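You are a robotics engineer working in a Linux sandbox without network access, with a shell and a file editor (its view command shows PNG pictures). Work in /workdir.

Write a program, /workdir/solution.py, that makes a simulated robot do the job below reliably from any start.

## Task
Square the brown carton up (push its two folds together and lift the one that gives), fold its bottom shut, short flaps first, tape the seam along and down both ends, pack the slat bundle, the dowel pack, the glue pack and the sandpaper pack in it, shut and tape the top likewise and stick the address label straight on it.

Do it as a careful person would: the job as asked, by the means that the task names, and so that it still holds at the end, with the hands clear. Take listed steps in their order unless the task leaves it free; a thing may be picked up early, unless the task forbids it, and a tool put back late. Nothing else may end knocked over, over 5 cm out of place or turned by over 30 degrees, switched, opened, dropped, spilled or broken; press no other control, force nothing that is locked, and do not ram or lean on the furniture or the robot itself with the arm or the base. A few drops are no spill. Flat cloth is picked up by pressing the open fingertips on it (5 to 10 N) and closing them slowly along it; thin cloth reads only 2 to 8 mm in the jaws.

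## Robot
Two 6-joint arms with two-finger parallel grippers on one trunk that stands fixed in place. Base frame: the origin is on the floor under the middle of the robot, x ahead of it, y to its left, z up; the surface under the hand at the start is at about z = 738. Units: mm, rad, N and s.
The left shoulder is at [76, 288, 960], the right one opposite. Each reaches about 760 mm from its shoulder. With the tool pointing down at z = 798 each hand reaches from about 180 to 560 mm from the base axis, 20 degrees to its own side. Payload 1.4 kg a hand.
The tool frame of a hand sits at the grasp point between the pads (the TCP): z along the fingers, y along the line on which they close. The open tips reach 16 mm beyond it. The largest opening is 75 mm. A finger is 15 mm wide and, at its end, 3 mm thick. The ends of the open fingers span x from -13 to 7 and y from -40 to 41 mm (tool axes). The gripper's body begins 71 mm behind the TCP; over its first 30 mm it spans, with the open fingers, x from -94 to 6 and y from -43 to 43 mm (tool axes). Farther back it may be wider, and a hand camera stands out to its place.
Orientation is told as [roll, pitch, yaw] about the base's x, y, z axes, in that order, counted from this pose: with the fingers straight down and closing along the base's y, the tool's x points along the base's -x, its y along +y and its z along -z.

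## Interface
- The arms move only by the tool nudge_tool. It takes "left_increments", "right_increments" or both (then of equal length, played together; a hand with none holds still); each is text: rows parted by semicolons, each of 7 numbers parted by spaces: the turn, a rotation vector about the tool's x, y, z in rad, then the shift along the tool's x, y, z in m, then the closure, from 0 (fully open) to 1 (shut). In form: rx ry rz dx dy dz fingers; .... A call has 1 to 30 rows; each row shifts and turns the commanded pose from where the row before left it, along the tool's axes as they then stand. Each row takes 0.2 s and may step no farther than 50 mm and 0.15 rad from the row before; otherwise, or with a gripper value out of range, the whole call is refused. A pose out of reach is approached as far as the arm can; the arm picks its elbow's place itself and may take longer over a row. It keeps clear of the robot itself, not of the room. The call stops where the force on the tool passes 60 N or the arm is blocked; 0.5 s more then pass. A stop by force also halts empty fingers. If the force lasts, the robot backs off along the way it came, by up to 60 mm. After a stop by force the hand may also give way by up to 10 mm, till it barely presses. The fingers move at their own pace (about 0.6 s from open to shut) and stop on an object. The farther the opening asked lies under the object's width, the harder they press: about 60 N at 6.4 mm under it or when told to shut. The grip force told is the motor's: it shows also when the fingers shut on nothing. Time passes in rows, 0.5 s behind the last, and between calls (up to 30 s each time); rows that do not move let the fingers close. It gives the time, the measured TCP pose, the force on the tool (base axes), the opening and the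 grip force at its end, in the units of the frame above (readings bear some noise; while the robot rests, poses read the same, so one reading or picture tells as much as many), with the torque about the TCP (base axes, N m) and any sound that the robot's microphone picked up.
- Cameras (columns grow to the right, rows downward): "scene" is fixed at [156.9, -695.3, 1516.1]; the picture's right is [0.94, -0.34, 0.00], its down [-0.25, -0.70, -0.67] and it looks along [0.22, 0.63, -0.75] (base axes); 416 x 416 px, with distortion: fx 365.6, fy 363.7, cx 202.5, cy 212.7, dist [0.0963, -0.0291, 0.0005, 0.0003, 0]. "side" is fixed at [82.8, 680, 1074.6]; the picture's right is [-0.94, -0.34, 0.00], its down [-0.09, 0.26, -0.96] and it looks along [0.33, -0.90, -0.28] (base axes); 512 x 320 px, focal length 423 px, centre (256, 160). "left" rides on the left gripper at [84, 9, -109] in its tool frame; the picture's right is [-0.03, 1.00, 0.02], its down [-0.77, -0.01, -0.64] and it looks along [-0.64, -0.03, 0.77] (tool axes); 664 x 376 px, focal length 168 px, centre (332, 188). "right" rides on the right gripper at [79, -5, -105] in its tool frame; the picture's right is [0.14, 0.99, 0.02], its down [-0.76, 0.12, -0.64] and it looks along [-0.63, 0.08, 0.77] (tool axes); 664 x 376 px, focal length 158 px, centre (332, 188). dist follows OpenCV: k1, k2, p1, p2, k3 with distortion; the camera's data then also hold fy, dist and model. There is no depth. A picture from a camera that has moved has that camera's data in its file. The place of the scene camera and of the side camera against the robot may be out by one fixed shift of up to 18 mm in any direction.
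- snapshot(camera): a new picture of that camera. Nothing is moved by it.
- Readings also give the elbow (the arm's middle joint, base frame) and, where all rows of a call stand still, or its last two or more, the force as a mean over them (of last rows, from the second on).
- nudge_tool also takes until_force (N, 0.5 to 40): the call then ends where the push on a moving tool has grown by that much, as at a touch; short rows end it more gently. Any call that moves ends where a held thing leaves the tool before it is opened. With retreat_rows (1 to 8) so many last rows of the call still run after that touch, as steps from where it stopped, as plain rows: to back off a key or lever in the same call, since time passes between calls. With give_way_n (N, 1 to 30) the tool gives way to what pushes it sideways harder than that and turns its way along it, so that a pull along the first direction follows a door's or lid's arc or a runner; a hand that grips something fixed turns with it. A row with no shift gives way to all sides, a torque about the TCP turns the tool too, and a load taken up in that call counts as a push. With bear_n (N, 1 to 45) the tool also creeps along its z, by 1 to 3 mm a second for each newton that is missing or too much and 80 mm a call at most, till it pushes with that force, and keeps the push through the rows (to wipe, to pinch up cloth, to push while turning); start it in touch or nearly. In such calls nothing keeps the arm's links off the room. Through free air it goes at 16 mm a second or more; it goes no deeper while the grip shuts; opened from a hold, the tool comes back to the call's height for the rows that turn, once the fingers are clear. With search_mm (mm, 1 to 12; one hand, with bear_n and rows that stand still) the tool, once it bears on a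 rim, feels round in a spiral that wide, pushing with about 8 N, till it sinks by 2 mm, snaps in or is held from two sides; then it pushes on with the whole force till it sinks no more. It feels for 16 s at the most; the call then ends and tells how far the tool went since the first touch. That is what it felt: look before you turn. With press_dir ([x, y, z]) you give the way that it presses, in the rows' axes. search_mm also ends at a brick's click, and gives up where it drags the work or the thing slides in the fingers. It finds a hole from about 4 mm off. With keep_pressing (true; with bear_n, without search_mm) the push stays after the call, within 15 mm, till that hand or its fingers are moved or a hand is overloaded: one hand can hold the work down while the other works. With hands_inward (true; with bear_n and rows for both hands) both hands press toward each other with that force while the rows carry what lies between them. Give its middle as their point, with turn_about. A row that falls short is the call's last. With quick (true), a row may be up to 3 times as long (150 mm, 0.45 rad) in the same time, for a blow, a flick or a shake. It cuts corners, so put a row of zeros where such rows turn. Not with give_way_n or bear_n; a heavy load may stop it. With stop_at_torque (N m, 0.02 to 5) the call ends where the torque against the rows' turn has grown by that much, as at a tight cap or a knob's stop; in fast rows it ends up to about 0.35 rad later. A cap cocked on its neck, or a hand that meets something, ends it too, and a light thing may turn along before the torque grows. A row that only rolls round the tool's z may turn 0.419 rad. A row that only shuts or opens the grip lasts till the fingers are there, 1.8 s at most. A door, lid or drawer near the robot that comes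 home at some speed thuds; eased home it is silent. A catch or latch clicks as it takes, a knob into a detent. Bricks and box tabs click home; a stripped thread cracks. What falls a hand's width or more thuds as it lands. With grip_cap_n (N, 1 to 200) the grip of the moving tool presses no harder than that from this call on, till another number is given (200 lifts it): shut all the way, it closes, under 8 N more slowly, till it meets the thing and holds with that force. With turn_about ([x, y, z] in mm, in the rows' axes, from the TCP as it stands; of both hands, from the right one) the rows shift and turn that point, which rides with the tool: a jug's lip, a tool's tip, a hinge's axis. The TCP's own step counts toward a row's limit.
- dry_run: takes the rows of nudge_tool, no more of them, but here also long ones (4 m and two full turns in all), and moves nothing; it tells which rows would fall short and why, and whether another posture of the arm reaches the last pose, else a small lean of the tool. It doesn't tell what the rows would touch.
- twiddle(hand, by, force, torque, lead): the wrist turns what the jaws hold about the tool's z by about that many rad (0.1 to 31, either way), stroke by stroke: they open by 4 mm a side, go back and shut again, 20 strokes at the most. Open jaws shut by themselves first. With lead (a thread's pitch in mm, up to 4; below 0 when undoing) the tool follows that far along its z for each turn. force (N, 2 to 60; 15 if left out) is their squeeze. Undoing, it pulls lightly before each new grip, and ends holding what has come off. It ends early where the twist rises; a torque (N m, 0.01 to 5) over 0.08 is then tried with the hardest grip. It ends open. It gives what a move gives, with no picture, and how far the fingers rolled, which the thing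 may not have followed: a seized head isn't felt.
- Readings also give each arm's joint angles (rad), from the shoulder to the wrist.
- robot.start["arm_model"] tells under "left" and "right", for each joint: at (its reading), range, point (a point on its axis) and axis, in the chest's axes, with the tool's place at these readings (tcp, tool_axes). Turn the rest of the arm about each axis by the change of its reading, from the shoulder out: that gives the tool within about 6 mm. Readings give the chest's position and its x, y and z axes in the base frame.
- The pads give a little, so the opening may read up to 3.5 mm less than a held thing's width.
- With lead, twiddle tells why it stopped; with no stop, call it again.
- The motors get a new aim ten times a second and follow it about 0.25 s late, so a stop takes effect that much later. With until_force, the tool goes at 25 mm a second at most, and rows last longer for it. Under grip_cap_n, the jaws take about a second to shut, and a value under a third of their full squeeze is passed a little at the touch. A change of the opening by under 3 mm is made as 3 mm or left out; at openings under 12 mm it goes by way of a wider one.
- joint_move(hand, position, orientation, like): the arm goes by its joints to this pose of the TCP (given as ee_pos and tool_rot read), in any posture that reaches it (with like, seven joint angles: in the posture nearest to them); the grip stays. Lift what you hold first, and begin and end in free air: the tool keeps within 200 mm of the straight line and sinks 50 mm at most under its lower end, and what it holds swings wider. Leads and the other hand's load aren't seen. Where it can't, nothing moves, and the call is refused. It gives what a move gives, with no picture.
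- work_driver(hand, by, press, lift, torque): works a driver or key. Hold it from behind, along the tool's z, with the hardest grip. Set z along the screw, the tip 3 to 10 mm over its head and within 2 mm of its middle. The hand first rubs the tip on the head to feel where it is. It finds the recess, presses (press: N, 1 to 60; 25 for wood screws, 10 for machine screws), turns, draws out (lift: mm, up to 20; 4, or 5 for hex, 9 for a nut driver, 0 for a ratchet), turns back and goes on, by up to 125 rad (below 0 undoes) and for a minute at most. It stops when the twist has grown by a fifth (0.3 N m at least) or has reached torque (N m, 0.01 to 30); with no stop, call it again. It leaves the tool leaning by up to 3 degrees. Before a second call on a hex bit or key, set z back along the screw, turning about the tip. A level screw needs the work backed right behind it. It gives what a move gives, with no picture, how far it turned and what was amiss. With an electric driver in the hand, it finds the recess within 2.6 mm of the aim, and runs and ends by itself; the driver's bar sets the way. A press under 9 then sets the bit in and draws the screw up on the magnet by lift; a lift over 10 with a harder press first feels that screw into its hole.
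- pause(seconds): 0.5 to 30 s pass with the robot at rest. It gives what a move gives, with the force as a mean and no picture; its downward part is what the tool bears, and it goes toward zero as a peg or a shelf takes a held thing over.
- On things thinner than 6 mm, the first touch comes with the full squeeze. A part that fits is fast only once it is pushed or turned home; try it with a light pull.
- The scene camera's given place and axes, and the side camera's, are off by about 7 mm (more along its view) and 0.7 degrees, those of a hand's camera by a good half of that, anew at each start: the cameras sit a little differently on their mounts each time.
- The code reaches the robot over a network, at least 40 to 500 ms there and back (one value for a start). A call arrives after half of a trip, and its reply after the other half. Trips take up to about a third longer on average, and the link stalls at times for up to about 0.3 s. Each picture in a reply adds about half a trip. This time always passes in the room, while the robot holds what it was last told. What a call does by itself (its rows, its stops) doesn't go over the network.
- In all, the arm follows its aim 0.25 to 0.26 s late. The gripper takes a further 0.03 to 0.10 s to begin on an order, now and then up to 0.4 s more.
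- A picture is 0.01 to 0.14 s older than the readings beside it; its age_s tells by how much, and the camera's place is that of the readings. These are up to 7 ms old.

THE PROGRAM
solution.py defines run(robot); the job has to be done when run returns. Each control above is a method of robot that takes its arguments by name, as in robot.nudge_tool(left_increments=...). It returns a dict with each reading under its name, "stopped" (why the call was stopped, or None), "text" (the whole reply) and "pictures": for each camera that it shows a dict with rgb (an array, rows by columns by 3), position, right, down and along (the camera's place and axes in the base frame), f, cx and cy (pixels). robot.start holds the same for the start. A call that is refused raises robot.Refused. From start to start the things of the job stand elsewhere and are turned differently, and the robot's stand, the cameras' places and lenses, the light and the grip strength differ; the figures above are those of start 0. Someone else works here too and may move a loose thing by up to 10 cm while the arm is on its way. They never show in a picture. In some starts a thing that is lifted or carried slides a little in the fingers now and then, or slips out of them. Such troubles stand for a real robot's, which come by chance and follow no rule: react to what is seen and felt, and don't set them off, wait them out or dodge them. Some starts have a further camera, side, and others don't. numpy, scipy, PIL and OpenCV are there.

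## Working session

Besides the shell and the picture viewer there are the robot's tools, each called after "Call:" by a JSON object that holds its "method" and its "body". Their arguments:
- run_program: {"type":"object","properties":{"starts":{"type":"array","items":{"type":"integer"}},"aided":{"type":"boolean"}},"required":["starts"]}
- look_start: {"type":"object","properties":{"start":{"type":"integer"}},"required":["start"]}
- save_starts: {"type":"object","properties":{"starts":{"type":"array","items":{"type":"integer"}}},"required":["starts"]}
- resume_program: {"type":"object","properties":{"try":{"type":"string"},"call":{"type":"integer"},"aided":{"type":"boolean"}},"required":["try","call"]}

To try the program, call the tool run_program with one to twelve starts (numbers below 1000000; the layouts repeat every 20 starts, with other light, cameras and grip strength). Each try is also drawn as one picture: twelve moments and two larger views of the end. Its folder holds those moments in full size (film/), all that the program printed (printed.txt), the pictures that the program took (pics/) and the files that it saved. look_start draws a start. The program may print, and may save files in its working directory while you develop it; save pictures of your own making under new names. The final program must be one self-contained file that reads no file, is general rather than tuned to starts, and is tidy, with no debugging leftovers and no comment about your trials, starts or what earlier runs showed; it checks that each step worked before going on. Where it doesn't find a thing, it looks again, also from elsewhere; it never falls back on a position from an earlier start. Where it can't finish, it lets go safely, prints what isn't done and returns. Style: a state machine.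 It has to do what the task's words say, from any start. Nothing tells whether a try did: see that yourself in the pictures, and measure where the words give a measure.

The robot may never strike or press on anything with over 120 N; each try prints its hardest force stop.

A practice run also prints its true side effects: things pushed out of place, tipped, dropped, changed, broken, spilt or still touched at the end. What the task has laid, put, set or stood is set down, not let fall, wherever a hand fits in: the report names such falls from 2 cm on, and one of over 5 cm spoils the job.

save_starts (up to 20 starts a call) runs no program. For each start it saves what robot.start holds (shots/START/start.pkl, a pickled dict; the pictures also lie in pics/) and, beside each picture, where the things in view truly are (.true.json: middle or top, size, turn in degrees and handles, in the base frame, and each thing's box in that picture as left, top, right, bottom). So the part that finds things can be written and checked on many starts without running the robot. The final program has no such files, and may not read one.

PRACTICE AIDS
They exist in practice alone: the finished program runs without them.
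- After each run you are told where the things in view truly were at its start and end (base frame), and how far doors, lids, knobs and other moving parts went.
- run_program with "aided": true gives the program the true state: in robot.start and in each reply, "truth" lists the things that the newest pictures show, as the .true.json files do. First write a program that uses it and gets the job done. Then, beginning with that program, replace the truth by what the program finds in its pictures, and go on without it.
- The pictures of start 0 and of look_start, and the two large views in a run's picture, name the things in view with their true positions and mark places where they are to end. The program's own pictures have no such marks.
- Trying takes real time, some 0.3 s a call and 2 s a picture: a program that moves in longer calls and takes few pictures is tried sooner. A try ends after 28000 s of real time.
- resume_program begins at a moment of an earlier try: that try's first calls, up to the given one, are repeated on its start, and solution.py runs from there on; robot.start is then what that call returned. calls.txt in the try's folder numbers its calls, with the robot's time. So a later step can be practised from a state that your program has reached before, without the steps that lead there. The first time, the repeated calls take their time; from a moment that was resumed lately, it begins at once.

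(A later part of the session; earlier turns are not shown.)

```bash
cd /workdir/dev; wc -l *.py *.sh; cat mk.sh; cat o.sh; cat ed.py
```

```text
   126 arms.py
   381 bench.py
   111 body.py
    16 c1.py
     9 c2.py
    16 c3.py
    16 c4.py
    84 carton.py
    13 cd.py
     3 cmd.py
    16 dbg.py
    25 design.py
    11 ed.py
    33 f1.py
    14 f2.py
    39 fake.py
   149 find.py
    12 gun.py
   144 hook.py
   617 job.py
   162 kin.py
    23 lay.py
    22 lk.py
    12 m1.py
     7 m2.py
    72 plan.py
    24 sheet.py
   175 sight.py
    35 sv.py
    27 t2.py
    11 t3.py
    89 things.py
    20 top.py
    15 tp.py
    33 viz.py
    16 x1.py
    33 x_flip1.py
    37 x_flip2.py
   232 xlib.py
     1 c.sh
     3 m.sh
     3 mk.sh
     2 mkx.sh
     3 o.sh
  2892 total
#!/bin/bash
# mk.sh ["python settings"]  -> development build
cd /workdir/dev; cat kin.py body.py sight.py find.py things.py carton.py arms.py plan.py bench.py job.py hook.py > ../solution.py; [ -f extra.py ] && cat extra.py >> ../solution.py; echo "$1" >> ../solution.py; python3 -m py_compile ../solution.py
#!/bin/bash
# o.sh RUN [FROMCALL]: compact log of all starts of a run
for d in /workdir/runs/$1*; do echo "## $(basename $d)"; awk -v f=${2:-0} '{ if ($1=="==") c=$4; if (c>=f) print }' $d/out.txt | sed -e 's/ cam\[[^]]*\]//g' -e 's/ t [0-9]* cpu.*//' -e 's/^ *//' -e 's/ call / /' | grep -v '^== clear_space' | grep -v -e 'plan move the.*[ek] [0-9]' -e 'see .* True .* d[0-9] ' -e ' glance C' | sed -e 's|-0\b|0|g' | cut -c1-170; done
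"""tiny edit helper"""
def sub(f,*pairs):
    s=open('/workdir/dev/'+f).read()
    for a,b in zip(pairs[::2],pairs[1::2]):
        assert s.count(a)==1,(f,s.count(a),a[:80])
        s=s.replace(a,b)
    open('/workdir/dev/'+f,'w').write(s)
def cut(f,a,b,new):
    """replace from the start of a up to the start of b (None = end of file)"""
    s=open('/workdir/dev/'+f).read(); assert s.count(a)==1,(f,s.count(a),a[:80]); i=s.index(a); j=s.index(b,i+1) if b else len(s)
    open('/workdir/dev/'+f,'w').write(s[:i]+new+s[j:])
```

```bash
cd /workdir/dev; cat job.py | head -420
```

```text
# ---------------------------------------------------------------- the job
SHORT, LONG = (0, 2), (1, 3)
END = {"right": 0, "left": 2}           # the carton's side that each hand works on
BROAD = {"right": 3, "left": 1}
FLAP_GRIPS = [pinches(reach - 20, FLAP - 14) for reach in REACH_OF_WALL[::-1]] * 2
BACKING = [(0, -14, gap, 0) for gap in (22, 0, 0, 0, 30)]
TAPING_GRIP = frame((-50, -17.5, -3), turn(EY, rad(-10)) @ turn(EZ, math.pi) @ DOWN)
GUN_GRIPS = np.array([frame((x, -17.5, -3), turn(EX, rad(roll)) @ turn(EY, rad(-pitch)) @ DOWN)
                      for x, pitch in ((-85, -15), (-68, 0), (-58, 15), (-50, 30), (-50, 42)) for roll in (0, -18, 18)])
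ROLLER = placed(140.5, -49.5, 0, rad(45))
# The roller's way, from the middle of the carton's top: along the seam, up, the gun's tilt, and its push along and up.
UP_THE_WALL = [(165, -65, 45, 0, 0), (140, -65, 45, 0, 0), (137, -65, 45, -5, 0), (137, -32, 45, -5, 0), (137, 0, 45, -5, 0),
               (143, 12, 45, 0, 0), (140, 36, 45, 0, 0)]
ALONG_THE_TOP = [(112, 36, 40, 0, 0), (112, 13, 40, 0, -4), (70, 13, 40, 0, -4), (25, 13, 40, 0, -4), (-20, 13, 40, 0, -4), (-15, 50, 40, 0, 0)]
LABEL_GRIPS = np.array([placed(-47, -aside * math.sin(slant), 0, slant) @ about(1, rad(dip)) @ frame((0, 0, 0), aim(EX, flip * EY)) @ placed(3, 0, -9)
                        for slant in np.radians(range(-90, 91, 15)) for aside in (10, 26) for dip in (18, 25, 32) for flip in (1, -1)])
LABEL_SPOTS = np.array([placed(0, aside, 0, yaw) for aside in (42, -42) for yaw in (0, math.pi)])


def stroke(angle, deepest, distance, force):
    """Steps that push a flap over and let it back: its angle, the fingertips' distance from its hinge and its face, and their push."""
    first, last = math.degrees(angle), 0.53 * deepest
    return [(first, 54, 22, 0), (first, 54, 0, 0), (deepest, distance, 0, force), (last, 54, 0, 0), (last, 54, 30, 0)]


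def top_of(carton):
    return carton.pose() @ placed(0, 0, TOP)


def gun_poses(carton, rows, grip=TAPING_GRIP):
    along, up, tilt = np.transpose(rows)[:3]
    return top_of(carton)[..., None, :, :] @ placed(along, 0, up) @ about(0, SQUARE) @ about(2, -np.radians(tilt)) @ inverse(ROLLER) @ grip


def taping_options(carton):
    """The right hand's way with the gun, and how the open left one may hold both flaps down meanwhile."""
    rows = UP_THE_WALL[::3] + ALONG_THE_TOP[1::3]
    holds = np.array([placed(along, 0, 4, rad(heading)) @ about(1, rad(-tilt)) @ about(2, math.pi * flip) @ frame(-DOWN @ TIP, DOWN)
                      for along in (-92, -105) for heading in (0, -15, 15, 30) for tilt in (0, 12, 24, 36) for flip in (0, 1)])
    balls = np.column_stack([apply(inverse(TAPING_GRIP), GUN_BALLS[:, :3]), GUN_BALLS[:, 3] - 6])
    return {"right": Options(gun_poses(carton, rows)[None], 22, balls),
            "left": Options(np.repeat((top_of(carton) @ holds)[:, None], len(rows), 1), WIDEST, liking=20 * np.abs(holds[:, 1, 1]) + holds[:, 0, 3] / 8)}


def squaring_poses(place):
    """The hands beside the folds of the flat carton, and the right one pushing it over."""
    lean = lambda tilt: place[..., :3, :3] @ aim((math.sin(rad(tilt)), 0, -math.cos(rad(tilt))), -EY)
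    at = lambda x, z, tilt: frame((place @ (x, 0, z, 1))[..., :3] - lean(tilt) @ TIP, lean(tilt))
    return {"left": np.stack([at(-228, 45, 50), at(-228, 0, 50), at(-207, 0, 50)], -3),
            "right": np.stack([at(228, 45, -50), at(228, 0, -50), at(-25, 165, -50)], -3)}


class Job(Bench):
    """The states of the job. Each one looks at how things stand, does one step if that is needed, and names the next state."""

    def __init__(self, robot):
        super().__init__(robot)
        self.views, self.places, self.gun_home = [], {}, None
        self.strips, self.labelled = 0, False

    def end_in_work(self):
        return "top" if self.carton.other_flaps else "bottom"

    # ------------------------------------------------------------ getting ready
    def survey(self):
        arms = self.arms
        unknown = [(np.eye(4), vec(2000, 2000, 825)), (placed(1550, 0, 0), vec(1000, 2000, 1020))]
        for hand in sorted(HANDS, key=lambda h: -SIDE[h] * arms.tip(h)[1]):
            arms.travel(hand, tool_pose(hand, HOME), unknown)
            arms.grip(hand, 0)
        swing = -0.01 * len(self.views) * np.eye(6)[0]
        for q in SURVEY:
            paths = {h: arms.route(h, tool_pose(h, q + swing), unknown + [(placed(0, -1000 * SIDE[h], 0), vec(2000, 1000, 3000))], True) for h in HANDS}
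            arms.move({h: path or arms.aimed[h] for h, path in paths.items()}, step=45)
            self.views += [arms.look(h) for h in HANDS]
        self.take_stock(self.views)
        self.views = []
        return self.choose_places

    def choose_places(self):
        grid = lambda xs, ys, yaws: placed(*np.transpose(list(itertools.product(xs, ys, [self.floor], np.radians(yaws)))))
        packs = [self.things[name] for name in PACKS]
        fixed = self.around(*packs)
        borne = lambda places, x, y: np.all([self.on_table((places @ (a, b, 0, 1))[:, :3]) for a in (-x, x) for b in (-y, y)], 0)

        def clear(places, x, y):
            rim = np.array([(a, b, 20, 1) for a in np.linspace(-x, x, 9) for b in np.linspace(-y, y, 5)])
            return np.min([gap_to_box((places @ rim.T).swapaxes(1, 2), *box).min(1) for box in fixed[1:]], 0)

        places = grid(range(320, 441, 20), range(-60, 141, 20), range(-100, -79, 5))
        score = np.min([rate(h, Options(poses), [fixed] * 3) for h, poses in squaring_poses(places).items()]
                       + [clear(places, 205, 136), 100 * borne(places, 240, 45)], 0)
        score -= [apart(T, placed(380, 0, self.floor, -SQUARE)) / 30 + apart(T, self.carton.place()) / 100 for T in places]
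        self.places["flat"] = places[score.argmax()]
        places = grid(range(340, 441, 10), range(-80, 101, 10), range(-80, -54, 5))
        score = np.minimum(clear(places, 124, 89) / 3, AMPLE) + 100 * borne(places, 110, 75)
        self.places["work"] = places[np.argmax(score - [apart(T, placed(375, 0, self.floor, rad(-65))) / 8 for T in places])]
        return self.clear_space

    def work_zones(self):
        """Where nothing may lie while the carton is worked on."""
        zones = [(self.places["work"] @ about(2, yaw), vec(180, 125, 0)) for yaw in (0, SQUARE)]
        if self.carton.pitch and not self.carton.other_flaps:
            zones += [(self.places["flat"], vec(325, 80, 0))] + [(blend(self.carton.place(), self.places["flat"], s), vec(210 + 15 * s, 140 + 15 * s, 0))
                                                                   for s in (0.3, 0.65, 1)]
        return zones

    def is_handy(self, pack, poses, rating=10):
        """Whether a hand can take the pack from straight above at these poses."""
        grips = pack_grips(pack)[0][:2]
        options = Options(shifted(poses[:, None, None] @ grips[:, None], vec(0, 55)[:, None] * EZ).reshape(-1, 2, 4, 4), self.jaws_for(pack))
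        return np.max([rate(h, options, [self.around(pack)] * 2).reshape(-1, 2) for h in HANDS], (0, 2)) > rating

    def shift_pack(self, pack):
        """Takes a pack to a handy place out of the way, or rakes it nearer; tells whether either could be done."""
        zones, (grips, liking) = self.work_zones(), pack_grips(pack)
        goals = placed(*np.transpose(list(itertools.product(range(200, 600, 25), range(-600, 601, 25), [pack.pose[2, 3]],
                                                            np.radians(range(0, 180, 30))))))
        goals = goals[self.is_free(pack, goals, [(T, half + 8) for T, half in zones], 20) & (goals[:, 1, 3] * pack.pose[1, 3] > -20000)]
        handy, roomy = self.is_handy(pack, goals, 22), self.is_free(pack, goals, [(T, half + 25) for T, half in zones], 32)
        cost = (np.linalg.norm(goals[:, :2, 3] - pack.pose[:2, 3], axis=1) + np.hypot(goals[:, 0, 3] - 330, np.abs(goals[:, 1, 3]) - 420) / 2
                + 400 * ~handy + 200 * ~roomy)
        order = np.argsort(cost)
        order = order[handy[order] | ~self.is_free(pack, pack.pose, zones, -30)]
        order = np.r_[order[:30], order[30::1 + len(order) // 70]]
        goals, cost = np.vstack([goals[order], goals[order] @ about(2, math.pi)]), np.tile(cost[order], 2)
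        if len(goals):
            options, scenes = self.carry_options(pack, grips, liking - cost[:, None] / 40, goals, 55), [self.scene(pack)] * 4
            hand = self.handiest(options, scenes)
            if rate(hand, options[hand], scenes).max() >= ENOUGH:
                goal, grip = divmod(self.plan({hand: options[hand]}, scenes, f"move the {pack.name}")[hand], len(grips))
                self.pick(pack, hand, grips[grip], 55)
                self.go({hand: shifted(goals[goal] @ grips[grip], 55 * EZ)})
                self.put_down(hand, goals[goal])
                self.check_on(pack, hand)
                return True
        hand = "left" if pack.pose[1, 3] > 0 else "right"
        inward = (vec(60, 300 * SIDE[hand], 0) - pack.pose[:3, 3]) * (1, 1, 0)
        steps = [turn(EZ, rad(angle)) @ unit(inward) * length for angle in range(-60, 61, 15) for length in range(40, 201, 20)]
        steps = [s for s in steps if self.is_free(pack, shifted(pack.pose, np.linspace(s / 2, s, 5)), margin=12).all()]
        if np.linalg.norm(inward) < 480 or not steps:
            return False
        goal = shifted(pack.pose, min(steps, key=lambda s: abs(np.linalg.norm(inward - s) - 440)))

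        def check():
            self.check_on(pack, hand)
            return pack.pose

        axis = np.abs(inward @ pack.pose[:3, :2]).argmax()
        out = -np.sign(inward @ pack.pose[:3, axis]) * np.eye(3)[axis]
        self.shove(pack.pose, goal, {hand: (pack.half * out + (pack.half[2] - 16) * EZ, out)}, 0.45, 0.0, lambda T: self.scene(pack), check)
        pack.pose = goal
        self.examine(pack)
        return True

    def clear_space(self):
        zones = self.work_zones()
        packs = [self.things[name] for name in PACKS if self.things[name] not in self.packed]
        in_the_way = [pack for pack in packs if not self.is_free(pack, pack.pose, zones, -30)]
        flat = abs(self.carton.shear) > rad(75)
        laid_out = not flat or apart(self.carton.place(), self.places["flat"]) < 28
        for pack in in_the_way + [pack for pack in packs if laid_out and not self.is_handy(pack, pack.pose[None])]:
            if self.shift_pack(pack):
                return self.clear_space
        return self.square if laid_out else self.lay_out

    def lay_out(self):
        self.slide_carton(self.places["flat"])
        return self.clear_space

    # ------------------------------------------------------------ squaring and standing up
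    def square(self):
        if abs(self.carton.shear) < rad(25):
            return self.stand_up
        if self.carton.shear > rad(75):
            self.open_folds()
        self.push_over()
        self.inspect()
        return self.square

    def open_folds(self):
        """Pushes the two folds together, lifts the right one and raises its wall to past upright."""
        arms = self.arms
        poses = squaring_poses(self.carton.place())
        for hand in HANDS:
            arms.grip(hand, 0)
        self.go({h: poses[h][0] for h in HANDS})
        self.glance()
        place = self.carton.place()
        turns = {h: T[0, :3, :3] for h, T in squaring_poses(place).items()}
        beside = lambda h, out, up: self.touching(h, turns[h], apply(place, (-SIDE[h] * out, 0, up)))
        table = self.feel_table(lambda h, up: beside(h, 226, up))
        arms.move({h: [beside(h, out, table[h] + up) for out in (220, 197)] for h, up in zip(HANDS, (-2, 8))}, step=5)
        left, right = (arms.tip(h) for h in HANDS)
        span = lambda: (arms.tip("right") - arms.tip("left")) @ place[:3, 0]
        flat_span, pivot = span(), right - 172 * place[:3, 0] - left

        def raise_to(angle, force):
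            hinge = pivot + left + place[:3, 0] * ((arms.tip("left") - left) @ place[:3, 0])
            tip = hinge + 172 * place[:3, :3] @ (math.cos(rad(angle)), 0, math.sin(rad(angle)))
            arms.move({"right": self.touching("right", turns["right"], tip, force * unit(left - tip))}, step=7)
            if np.linalg.norm(arms.tip("left") - left) > 30 or arms.tip("left")[2] > left[2] + 6:
                raise Trouble("the left fingers have slipped off the fold")
            if angle == 22 and np.linalg.norm(arms.tip("right") - hinge) < 160:
                raise Trouble("the right fingers have slipped off the fold")

        for angle, force in ((0, 5), (8, 7), (8, 12), (9, 16), (10, 20), (11, 24), (12, 28)):
            raise_to(angle, force)
            if span() < flat_span - 9:
                break
        for angle, force in ((22, 10), (35, 6), (50, 4)):
            raise_to(angle, force)
        self.carton = self.carton.moved(place @ placed(-87 + 56, 0, 0))._replace(shear=rad(40))
        for angle in (65, 80, 95, 110):
            raise_to(angle, 3)
        arms.wait(2)
        for angle in (95, 80, 65, 55):
            raise_to(angle, 0)
        self.carton = self.carton.moved(place @ placed(-87 + 41, 0, 0))._replace(shear=rad(28))
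        arms.move({h: drawn_back(arms.aimed[h], 40) for h in HANDS})
        self.inspect()
        if self.carton.shear > rad(75):
            raise Trouble("the carton hasn't opened")

    def push_over(self):
        """Takes the lying carton's upper fold between open fingers, and holds it far past square so that it springs back to square."""
        arms = self.arms
        foot_of = lambda carton: carton.place() @ placed(122 - 87 * math.sin(carton.shear), 0, 3)
        tilted = lambda tilt: foot[:3, :3] @ aim((math.sin(rad(tilt)), 0, -math.cos(rad(tilt))), -EY)

        def straddling(angle, force=0.0):
            lower_tip = apply(foot @ about(1, -rad(angle)), (172 - 29 / math.sin(rad(angle)), 0, -3))
            return self.touching("right", tilted(-35), lower_tip + foot[:3, :3] @ (-20, 0, 14), -force * EZ)

        stopping = lambda out, up: self.touching("left", tilted(48), apply(foot, (-248 - out, 0, up)))
        foot, first = foot_of(self.carton), max(90 - math.degrees(self.carton.shear), 45)
        arms.grip("left", 0)
        arms.grip("right", 50)
        self.go({"right": drawn_back(straddling(first), 60), "left": stopping(20, 45)})
        self.glance()
        foot = foot_of(self.carton)
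        arms.move({"left": [stopping(15, 4), stopping(0, -1)]}, step=15)
        arms.move({"right": [drawn_back(straddling(first), 60)] + [straddling(angle) for angle in np.linspace(first, 116, 10)]
                   + [straddling(116, 7)]}, step=15)
        arms.move({"left": [stopping(40, 15), stopping(130, 55)]}, step=20)
        arms.move({"right": [straddling(angle, 7) for angle in np.linspace(116, 137, 5)]})
        arms.wait(7)
        arms.move({"right": [straddling(angle) for angle in np.linspace(135, 80, 12)] + [drawn_back(straddling(80), 60)]})
        self.carton = self.carton.moved(foot @ placed(-107, 0, 0))._replace(shear=rad(10))

    def stand_up(self):
        """Takes the carton by a long flap and stands it at its place, with the end in work up."""
        goal = self.places["work"]
        if not self.carton.pitch and apart(self.carton.place(), goal) < 30:
            return self.pack if self.end_in_work() == "top" else self.fold_short
        for share in (1.0, 0.7, 0.4):
            place = blend(self.carton.place() @ placed(0, -50 * self.carton.pitch, 0), goal, share)
            tries = []
            for side in LONG[:1] if self.carton.pitch else LONG:
                stages, flaps = self.carton_way(side, place, 6)
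                options = Options(self.pinch_way(flaps, FLAP_GRIPS[side][:, None]), 4, liking=-np.abs(FLAP_GRIPS[side][:, 1, 3]) / (10 if self.carton.pitch else 30))
                scenes = [self.around() + stage.boxes([side]) for stage in stages[:1] + stages + stages[-1:]]
                tries += [(rate(h, options, scenes).max(), h, side, options, scenes) for h in HANDS]
            score, hand, side, options, scenes = max(tries, key=lambda t: t[0])
            if score >= 15:
                break
        grip = FLAP_GRIPS[side][self.plan({hand: options}, scenes, "move the carton")[hand]]
        way = lambda: self.pinch_way(self.carton_way(side, place, 16)[1], grip)
        path = self.pinch(hand, way, WIDEST if self.carton.pitch else 40)
        self.arms.move({hand: path[2:-1]}, step=14)
        self.carton = self.carton.moved(place)._replace(pitch=0.0)
        self.release(hand)
        self.inspect()
        return self.stand_up

    def carton_way(self, side, place, count):
        """The carton on its way to stand at a place, and the poses of the flap that it is taken by."""
        carton, stages, flaps = self.carton, [], []
        for s in np.linspace(0, 1, count):
            stages.append(carton.moved(blend(carton.place(), place, s))._replace(pitch=carton.pitch * (1 - s)))
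            bend, lift = (-rad(28) * (1 - s) ** 0.7, 5 * math.sin(math.pi * s)) if carton.pitch else (0, 0)
            flaps.append(shifted(stages[-1].hinge(side, carton.angle(side) + bend), lift * EZ))
        edge = (0, 0, FLAP - 10)
        at_rest = shifted(flaps[0], apply(carton.hinge(side, carton.angle(side)), edge) - apply(flaps[0], edge))
        return stages[:1] + stages, np.array([at_rest] + flaps)

    @staticmethod
    def pinch_way(flaps, grips):
        """The hand's poses while it holds a flap, with its approach before them and its retreat after."""
        poses = flaps @ grips
        return np.concatenate([drawn_back(poses[..., :1, :, :]), poses, drawn_back(poses[..., -1:, :, :])], -3)

    def pinch(self, hand, way, opening):
        """Takes hold of a flap at the start of a way, which is worked out anew after a last look."""
        self.arms.grip(hand, opening)
        self.go({hand: way()[0]})
        self.glance()
        path = way()
        self.arms.move({hand: path[:2]}, step=12)
        self.arms.grip(hand, 0)
        if not 1.2 < self.arms.width(hand) < 9:
            raise Trouble("the flap isn't between the fingers")
        return path

    def release(self, hand):
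        self.arms.grip(hand, 30)
        self.arms.move({hand: drawn_back(self.arms.aimed[hand])})

    # ------------------------------------------------------------ folding
    def fold_short(self):
        """Over-folds the short flaps as far as there is room in the carton, so that they stay down."""
        carton = self.carton
        least = math.degrees(min(carton.flap0, carton.flap2))
        if least > (48 if self.packed else 78) or max(carton.flap1, carton.flap3) > rad(20):
            return self.fold_long
        if least > 48:
            self.push_flaps(END, {h: stroke(carton.angle(END[h]), 152, 44, 5) for h in HANDS})
        else:
            self.fold_one(END, 106)
        self.inspect()
        return self.stand_up

    def fold_long(self):
        if min(self.carton.flap1, self.carton.flap3) > rad(42):
            return self.ready_gun
        self.fold_one(BROAD, 92)
        self.inspect()
        return self.fold_long if apart(self.carton.place(), self.places["work"]) < 45 else self.stand_up

    def fold_one(self, sides, deepest):
        """Breaks the crease of one of two opposite flaps. Once both are broken, pushes a flap down while the other hand backs the carton."""
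        stiff = sorted(side for side in sides.values() if self.carton.angle(side) < rad(18))
        if stiff:
            self.crease(stiff)
        else:
            hand = min(HANDS, key=lambda h: self.carton.angle(sides[h]))
            self.push_flaps(sides, {hand: stroke(self.carton.angle(sides[hand]), deepest, 58, 6), OTHER[hand]: BACKING})

    def push_flaps(self, sides, strokes):
        """Takes the fingertips through a stroke each, on two opposite sides."""
        flap = lambda h, step: self.carton.hinge(sides[h], rad(step[0]))
        point = lambda h, step: apply(flap(h, step), (5 + step[2], 0, step[1]))
        pose = lambda h, step: self.touching(h, turns[h], point(h, step), -step[3] * flap(h, step)[:3, 0])
        stages = [self.carton] * len(BACKING)
        for h, side in sides.items():
            stages = [stage.folded([side], max(rad(step[0]), stage.angle(side))) for stage, step in zip(stages, strokes[h])]
        turns = self.plan_touch({h: [point(h, step) for step in strokes[h]] for h in HANDS},
                                [self.around() + stage.boxes() for stage in stages], "fold the flaps")
        self.go({h: pose(h, strokes[h][0]) for h in HANDS})
        self.glance()
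        for first, last, seconds in ((0, 2, 6), (2, 4, 0.5)):
            self.arms.move({h: [pose(h, step) for k in range(first, last) for step in np.linspace(*strokes[h][k:k + 2], (4, 16, 10, 3)[k])[1:]]
                            for h in HANDS}, step=12)
            self.arms.wait(seconds)
            if not first: PEEK(self)
        self.carton = stages[-1]

    def crease(self, sides):
        """Bends one of these flaps over between the fingers. The other hand keeps short flaps that stand up out of its way."""
        arms, carton = self.arms, self.carton
        holding = min(carton.flap0, carton.flap2) < rad(84) and tuple(sides) == LONG
        lying = frame((0, 0, 0), turn(EY, rad(47)) @ DOWN) @ placed(52, 0, 26)
        holds = np.array([placed(0, aside, -6) @ about(2, rad(heading + flip)) @ about(0, rad(roll)) @ lying for aside in (0, -25, 25)
                          for heading in (0, -12, 12) for flip in (0, 180) for roll in (0, -15, 15)])
        tries = []
        for last in (75, 60, 48):
            for side, hand in itertools.product(sides, HANDS):
                angles = np.linspace(carton.angle(side), rad(last), 5)
                stages = [carton.folded(SHORT if side in LONG else [], SQUARE).folded([side], angle) for angle in np.r_[angles[0], angles, 0.55 * angles[-1]]]
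                scenes = [self.around() + stage.boxes([side]) for stage in stages]
                options = {hand: Options(self.pinch_way(carton.hinge(side, np.r_[angles, 0.55 * angles[-1]]), FLAP_GRIPS[side][:, None])[:, [*range(6), 7]], 4)}
                if holding:
                    hold_path = [shifted(top_of(carton) @ holds, up * EZ) for up in (0, 0, 0, 0, 130, 130, 130)]
                    options[OTHER[hand]] = Options(np.stack(hold_path, 1), liking=-np.abs(holds[:, 1, :3]) @ (6, 0, 6))
                    scenes = [self.around() + stage.boxes([side, *SHORT]) for stage in stages]
                tries.append((choose(options, scenes)[0], last, side, hand, options, scenes))
            if max(t[0] for t in tries) >= 14:
                break
        _, last, side, hand, options, scenes = max(tries, key=lambda t: t[0])
        ways = self.plan(options, scenes, "crease a flap")
        grip, holder = FLAP_GRIPS[side][ways[hand]], OTHER[hand]

        def bend(first, last, force=5.0):
            flaps = self.carton.hinge(side, np.radians(np.linspace(first, last, 2 + int(abs(last - first) / 4))))
            arms.move({hand: [leaning(hand, flap @ grip, -force * EZ, torque=-0.04 * force * flap[:3, 1]) for flap in flaps]})

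        if holding:
            arms.grip(holder, 0)
            self.go({holder: options[holder].poses[ways[holder], -1], hand: options[hand].poses[ways[hand], 0]})
        self.pinch(hand, lambda: self.pinch_way(self.carton.hinge(side, vec(self.carton.angle(side))), grip), 40)
        if holding:
            hold = top_of(self.carton) @ holds[ways[holder]]
            arms.move({holder: [shifted(hold, 60 * EZ), leaning(holder, hold, -4 * EZ, (-52, 0, -26))]}, step=12)
        bend(math.degrees(self.carton.angle(side)), last / 2)
        if holding:
            arms.move({holder: [hold, shifted(hold, 130 * EZ)]}, step=20)
        bend(last / 2, last)
        arms.wait(3)
        PEEK(self)
        bend(last, 0.55 * last, 0)
        self.carton = self.carton.folded([side], rad(0.55 * last)).folded(SHORT if holding else [], rad(86))
        self.release(hand)

    # ------------------------------------------------------------ taping
    def ready_gun(self):
        """Turns the gun on the table till the hand can take it the way round that taping needs."""
        if apart(self.carton.place(), self.places["work"]) >= 45:
            return self.stand_up
        gun = self.things["tape gun"]
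        self.examine(gun)
        scene = self.scene(gun)
        ready = lambda poses: rate("right", Options(shifted(poses[:, None] @ TAPING_GRIP, vec(0, 110)[:, None] * EZ), 40), [scene] * 2)
        if ready(gun.pose[None])[0] >= 12:
            return self.tape
        goals = shifted(gun.pose @ about(2, np.radians(range(-130, 131, 10))),
                        vec(*itertools.product(range(-160, 161, 40), range(-160, 161, 40), [0]))[:, None]).reshape(-1, 4, 4)
        goals = goals[self.is_free(gun, goals, self.work_zones(), 25)]
        self.shift_gun(goals[ready(goals) >= 24])
```

```bash
cd /workdir/dev; sed -n 421,620p job.py
```

```text
        return self.ready_gun

    def shift_gun(self, goals):
        """Moves the gun close over the table to the nearest of these goals that it can get to."""
        gun = self.things["tape gun"]
        grips = np.vstack([GUN_GRIPS, [TAPING_GRIP]])
        ways = np.array([[blend(gun.pose, goal, s) for s in np.linspace(0, 1, 9)] for goal in goals]).reshape(-1, 9, 4, 4)
        cost = np.array([apart(gun.pose, goal) / 25 for goal in goals]) + 15 * ~self.is_free(gun, ways[:, 1:-1], margin=8).all(1)
        if not len(goals):
            raise Trouble("there is no room to turn the tape gun")
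        options = self.carry_options(gun, grips, grips[:, 0, 3] / 6 - 40 * np.abs(grips[:, 1, 2]) - cost[:, None], goals, 55)["right"]
        goal, grip = divmod(self.plan({"right": options}, [self.scene(gun)] * 4, "move the tape gun")["right"], len(grips))
        rise = 15 if self.is_free(gun, ways[goal, 1:-1], margin=8).all() else 100
        self.pick(gun, "right", grips[grip], rise)
        self.gun_home = gun.pose if self.gun_home is None else self.gun_home
        self.arms.move({"right": shifted(ways[goal] @ self.held["right"][1], rise * EZ)}, step=15)
        self.put_down("right", goals[goal], rise)

    def tape(self):
        """Runs a strip up the right end and along the seam to past its middle, while the left hand holds the flaps down."""
        arms, gun = self.arms, self.things["tape gun"]
        shut = lambda: self.carton.folded(range(4), SQUARE)
        way = self.plan(taping_options(self.carton), [self.around(gun) + shut().boxes()] * 5, "tape the seam")["left"]
        hold = lambda: taping_options(self.carton)["left"].poses[way, 0]
        self.pick(gun, "right", TAPING_GRIP, 110)
        self.gun_home = gun.pose if self.gun_home is None else self.gun_home
        grip, aside = self.held["right"][1], 0.0
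        roller = (inverse(grip) @ ROLLER)[:3, 3]

        def roll(rows):
            nonlocal aside
            top = top_of(self.carton)
            arms.heard.clear()
            for row in rows:
                T = shifted(gun_poses(self.carton, [row], grip)[0], aside * top[:3, 1])
                arms.move({"right": leaning("right", T, top[:3, :3] @ (row[3], 0, row[4]), roller)}, step=10)
                aside = np.clip(aside - 0.6 * apply(inverse(top) @ arms.pose("right"), roller)[1], -20, 20)
                LOG("     roll", row, apply(inverse(top) @ arms.pose("right"), roller), round(aside))
            return arms.heard.count("rip")

        arms.grip("left", WIDEST)
        self.go({"right": gun_poses(self.carton, [(180, -20, 45)], grip)[0], "left": shifted(hold(), 80 * EZ)})
        self.glance()
        arms.move({"left": [shifted(hold(), 65 * EZ)] + [leaning("left", hold(), -force * EZ, TIP) for force in (6, 14)]}, step=12)
        self.carton = shut()
        self.glance()
        roll(UP_THE_WALL)
        roll(ALONG_THE_TOP)
        PEEK(self)
        arms.move({"left": [hold(), shifted(hold(), 70 * EZ)]})
        self.go({"right": shifted(gun.pose @ grip, 110 * EZ)})
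        self.put_down("right", gun.pose)
        self.inspect()
        if min(self.carton.flap1, self.carton.flap3) < rad(80):
            raise Trouble("the tape hasn't stuck")
        self.strips += 1
        return {2: self.tip_over, 4: self.return_gun}.get(self.strips, self.turn_round)

    def turn_round(self):
        """Turns the shut carton, stroke by stroke, till its other end is on the right."""
        goal = self.places["work"] @ about(2, math.pi)
        if apart(self.carton.place(), goal) < 35:
            self.carton = self.carton.moved(self.carton.place() @ about(2, math.pi))
            return self.ready_gun
        left = wrap(yaw_of(goal) - self.carton.yaw)
        self.slide_carton(goal @ about(2, left / math.ceil(abs(left) / rad(100) + 1e-6) - left))
        return self.turn_round

    def return_gun(self):
        gun = self.things["tape gun"]
        self.examine(gun)
        if apart(gun.pose, self.gun_home) < 35:
            return self.stick_label
        self.shift_gun(shifted(self.gun_home @ about(2, np.radians((0, -6, 6))), vec((0, 0, 0), (-12, 0, 0))[:, None]).reshape(-1, 4, 4))
        return self.return_gun

    # ------------------------------------------------------------ turning over and packing
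    def tip_over(self):
        """Lifts the carton between two fingertips, off its middle, so that it swings onto its side."""
        arms, carton = self.arms, self.carton
        steps = [(30, -55, 125), (0, -55, 125), (0, -25, 207), (0, -25, 142), (30, -25, 142)]
        point = lambda h, out, ahead, up: apply(self.carton.place(), (-SIDE[h] * (124 + out), ahead, up))
        lying = lambda c: Carton(0, 0, self.floor, 0, SQUARE, other_flaps=SQUARE).moved(c.place() @ placed(0, -14, 0))
        inward = {h: SIDE[h] * carton.place()[:3, 0] for h in HANDS}
        turns = self.plan_touch({h: [point(h, *step) for step in steps] for h in HANDS},
                                [self.around() + c.boxes() for c in [carton] * 3 + [lying(carton)] * 2],
                                "turn the carton over", {h: TURNS[TURNS[:, :, 2] @ inward[h] > 0.76] for h in HANDS})
        poses = lambda step, force=0: {h: self.touching(h, turns[h], point(h, *step), force * inward[h]) for h in HANDS}
        self.go(poses(steps[0]))
        self.glance()
        for step, force, pace in zip([0, 1, 1, 2, 3, 3, 4], (0, 0, 7, 7, 7, 0, 0), (10, 10, 8, 4, 5, 8, 10)):
            arms.move(poses(steps[step], force), step=pace)
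        self.carton = lying(self.carton)
        self.inspect()
        return self.stand_up if self.carton.other_flaps else self.tip_over

    def slot_for(self, pack):
        """Two rows of two layers, the flat packs below."""
        layer, row = divmod(PACKS.index(pack.name), 2)
        below = 2 * self.things[PACKS[row]].half[2] * layer
        return self.carton.place() @ placed(0, (33, -31)[row], 9 + below + pack.half[2])

    def pack(self):
        waiting = [self.things[name] for name in PACKS if self.things[name] not in self.packed]
        if not waiting:
            return self.fold_short
        pack = waiting[0]
        grips, liking = pack_grips(pack)
        ends = np.array([placed(along, 0, abs(tilt) / 3) @ about(0, rad(tilt)) @ about(2, end)
                         for along in (0, -6, 6) for tilt in range(-12, 13, 4) for end in (0, math.pi)])
        liking = liking - 25 * np.abs(ends[:, 1:2, 2])
        rise = 2 * TOP + FLAP + 20 + pack.half[0] / 4 + pack.half[2] - (self.slot_for(pack)[2, 3] - self.floor)
        options, scenes = self.carry_options(pack, grips, liking, self.slot_for(pack) @ ends, rise), [self.scene(pack)] * 4
        hand = self.handiest(options, scenes)
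        if rate(hand, options[hand], scenes).max() < ENOUGH and self.shift_pack(pack):
            return self.pack
        end, grip = divmod(self.plan({hand: options[hand]}, scenes, f"pack the {pack.name}")[hand], len(grips))
        self.pick(pack, hand, grips[grip], 70)
        over = lambda: above(hand, self.slot_for(pack) @ ends[end] @ self.held[hand][1], rise)
        self.go({hand: over()})
        self.glance()
        self.arms.move({hand: over()})
        self.put_down(hand, self.slot_for(pack) @ ends[end], rise)
        self.packed.append(pack)
        if len(waiting) == 1:
            self.inspect()
        return self.pack

    # ------------------------------------------------------------ labelling
    def label_options(self, carton):
        """Every way to pinch the label with every spot for it: before it, at it, over the spot, at that and drawn out."""
        first = np.tile(self.things["label"].pose @ LABEL[0] @ LABEL_GRIPS, (len(LABEL_SPOTS), 1, 1))
        last = shifted(top_of(carton) @ LABEL_SPOTS[:, None] @ LABEL_GRIPS, 6 * EZ).reshape(-1, 4, 4)
        back = lambda T: shifted(T, T[:, :3, 2] * (-36, -36, 0))
        return Options(np.stack([back(first), first, shifted(last, 85 * EZ), last, back(last)], 1), 14,
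                       liking=np.tile(40 * LABEL_GRIPS[:, 0, 2], len(LABEL_SPOTS)))

    def stick_label(self):
        """Takes the label by its free end, lays it on a long flap and presses it down."""
        arms, label = self.arms, self.things["label"]
        self.examine(label)
        feeder = [Solid(label.pose @ FEEDER[0], FEEDER[1])]
        scenes = lambda carton: [self.around(label) + feeder + carton.boxes()] * 5
        turned = [self.carton] + [self.carton.moved(self.places["work"] @ about(2, rad(angle))) for angle in (-30, -55, -80)]
        scores = [rate("right", self.label_options(carton), scenes(carton)).max() - 6 * (carton is not self.carton) for carton in turned]
        LOG("   label", np.array(scores))
        if np.argmax(scores):
            self.slide_carton(turned[np.argmax(scores)].place())
            return self.stick_label
        options = self.label_options(self.carton)
        way = self.plan({"right": options}, scenes(self.carton), "lay the label")["right"]
        spot = lambda: top_of(self.carton) @ LABEL_SPOTS[way // len(LABEL_GRIPS)]
        poses = lambda: self.label_options(self.carton).poses[way]
        dabs = [(25, 0), (-10, 0), (-42, -22), (-42, 22), (0, 24), (42, 22), (42, -22), (0, -24)]
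        turn_left = TURNS[self.plan({"right": Options(poses()[None, [2, 3, 4, 0, 0]], 14),
                                     "left": Options(tips_at(apply(spot(), [(90, 0, 70), (25, 0, 0), (25, 0, 0), (-42, 22, 0), (-42, -22, 0)]), TURNS),
                                                     liking=-10 * TURNS[:, 2, 2])}, scenes(self.carton), "press the label")["left"]]
        dab = lambda x, y, up, force=0: self.touching("left", turn_left, apply(spot(), (x, y, up)), -force * EZ)
        arms.grip("right", 30)
        self.go({"right": poses()[0]})
        PEEK(self, "right", "left")
        arms.move({"right": poses()[:2]}, step=10)
        arms.grip("right", 0)
        PEEK(self, "right")
        arms.move({"right": shifted(poses()[1], vec(10, 110)[:, None] * EZ)}, step=8)
        PEEK(self, "right", "scene")
        arms.grip("left", 0)
        self.go({"right": poses()[2], "left": dab(90, 0, 70)})
        self.glance()
        PEEK(self, "side")
        forward = unit(poses()[3][:3, 2] * (1, 1, 0))
        arms.move({"right": [shifted(poses()[3], up * EZ + ahead * forward) for up, ahead in ((80, 21), (54, 21), (36, 10), (18, 3), (0, 0))]}, step=6)
        PEEK(self, "side", "left", "right")
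        arms.move({"left": [dab(25, 0, 30), dab(25, 0, 0), dab(25, 0, 0, 6)]}, step=10)
        arms.grip("right", 8)
        arms.move({"right": poses()[4]}, step=5)
        PEEK(self, "side", "left", "right")
        self.take_view("right", spot()[:3, 3])
        arms.move({"left": [dab(x, y, up, force) for x, y in dabs for up, force in ((15, 0), (0, 0), (0, 6), (0, 6), (0, 0), (15, 0))][3:]
                   + [dab(0, 0, 70)]}, step=10, rows=2)
        self.inspect()
        return None

    # ------------------------------------------------------------ when a step hasn't worked
    def let_go(self):
        """Puts down what the hands hold and draws them back."""
        for hand in HANDS:
            if hand in self.held and not self.holds(hand):
                self.forget_load(hand)
            if hand not in self.held and self.arms.opening[hand] < 25 and self.arms.width(hand) > 1:
                self.arms.move({hand: self.arms.pose(hand)}, step=15)
                self.arms.grip(hand, min(self.arms.width(hand) + 25, WIDEST))
        for hand in HANDS if self.carton else ():
            self.back_off(hand)
        for hand, (thing, grip) in list(self.held.items()):
            self.go({hand: shifted(thing.pose @ grip, 60 * EZ)})
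            self.put_down(hand, thing.pose)
```

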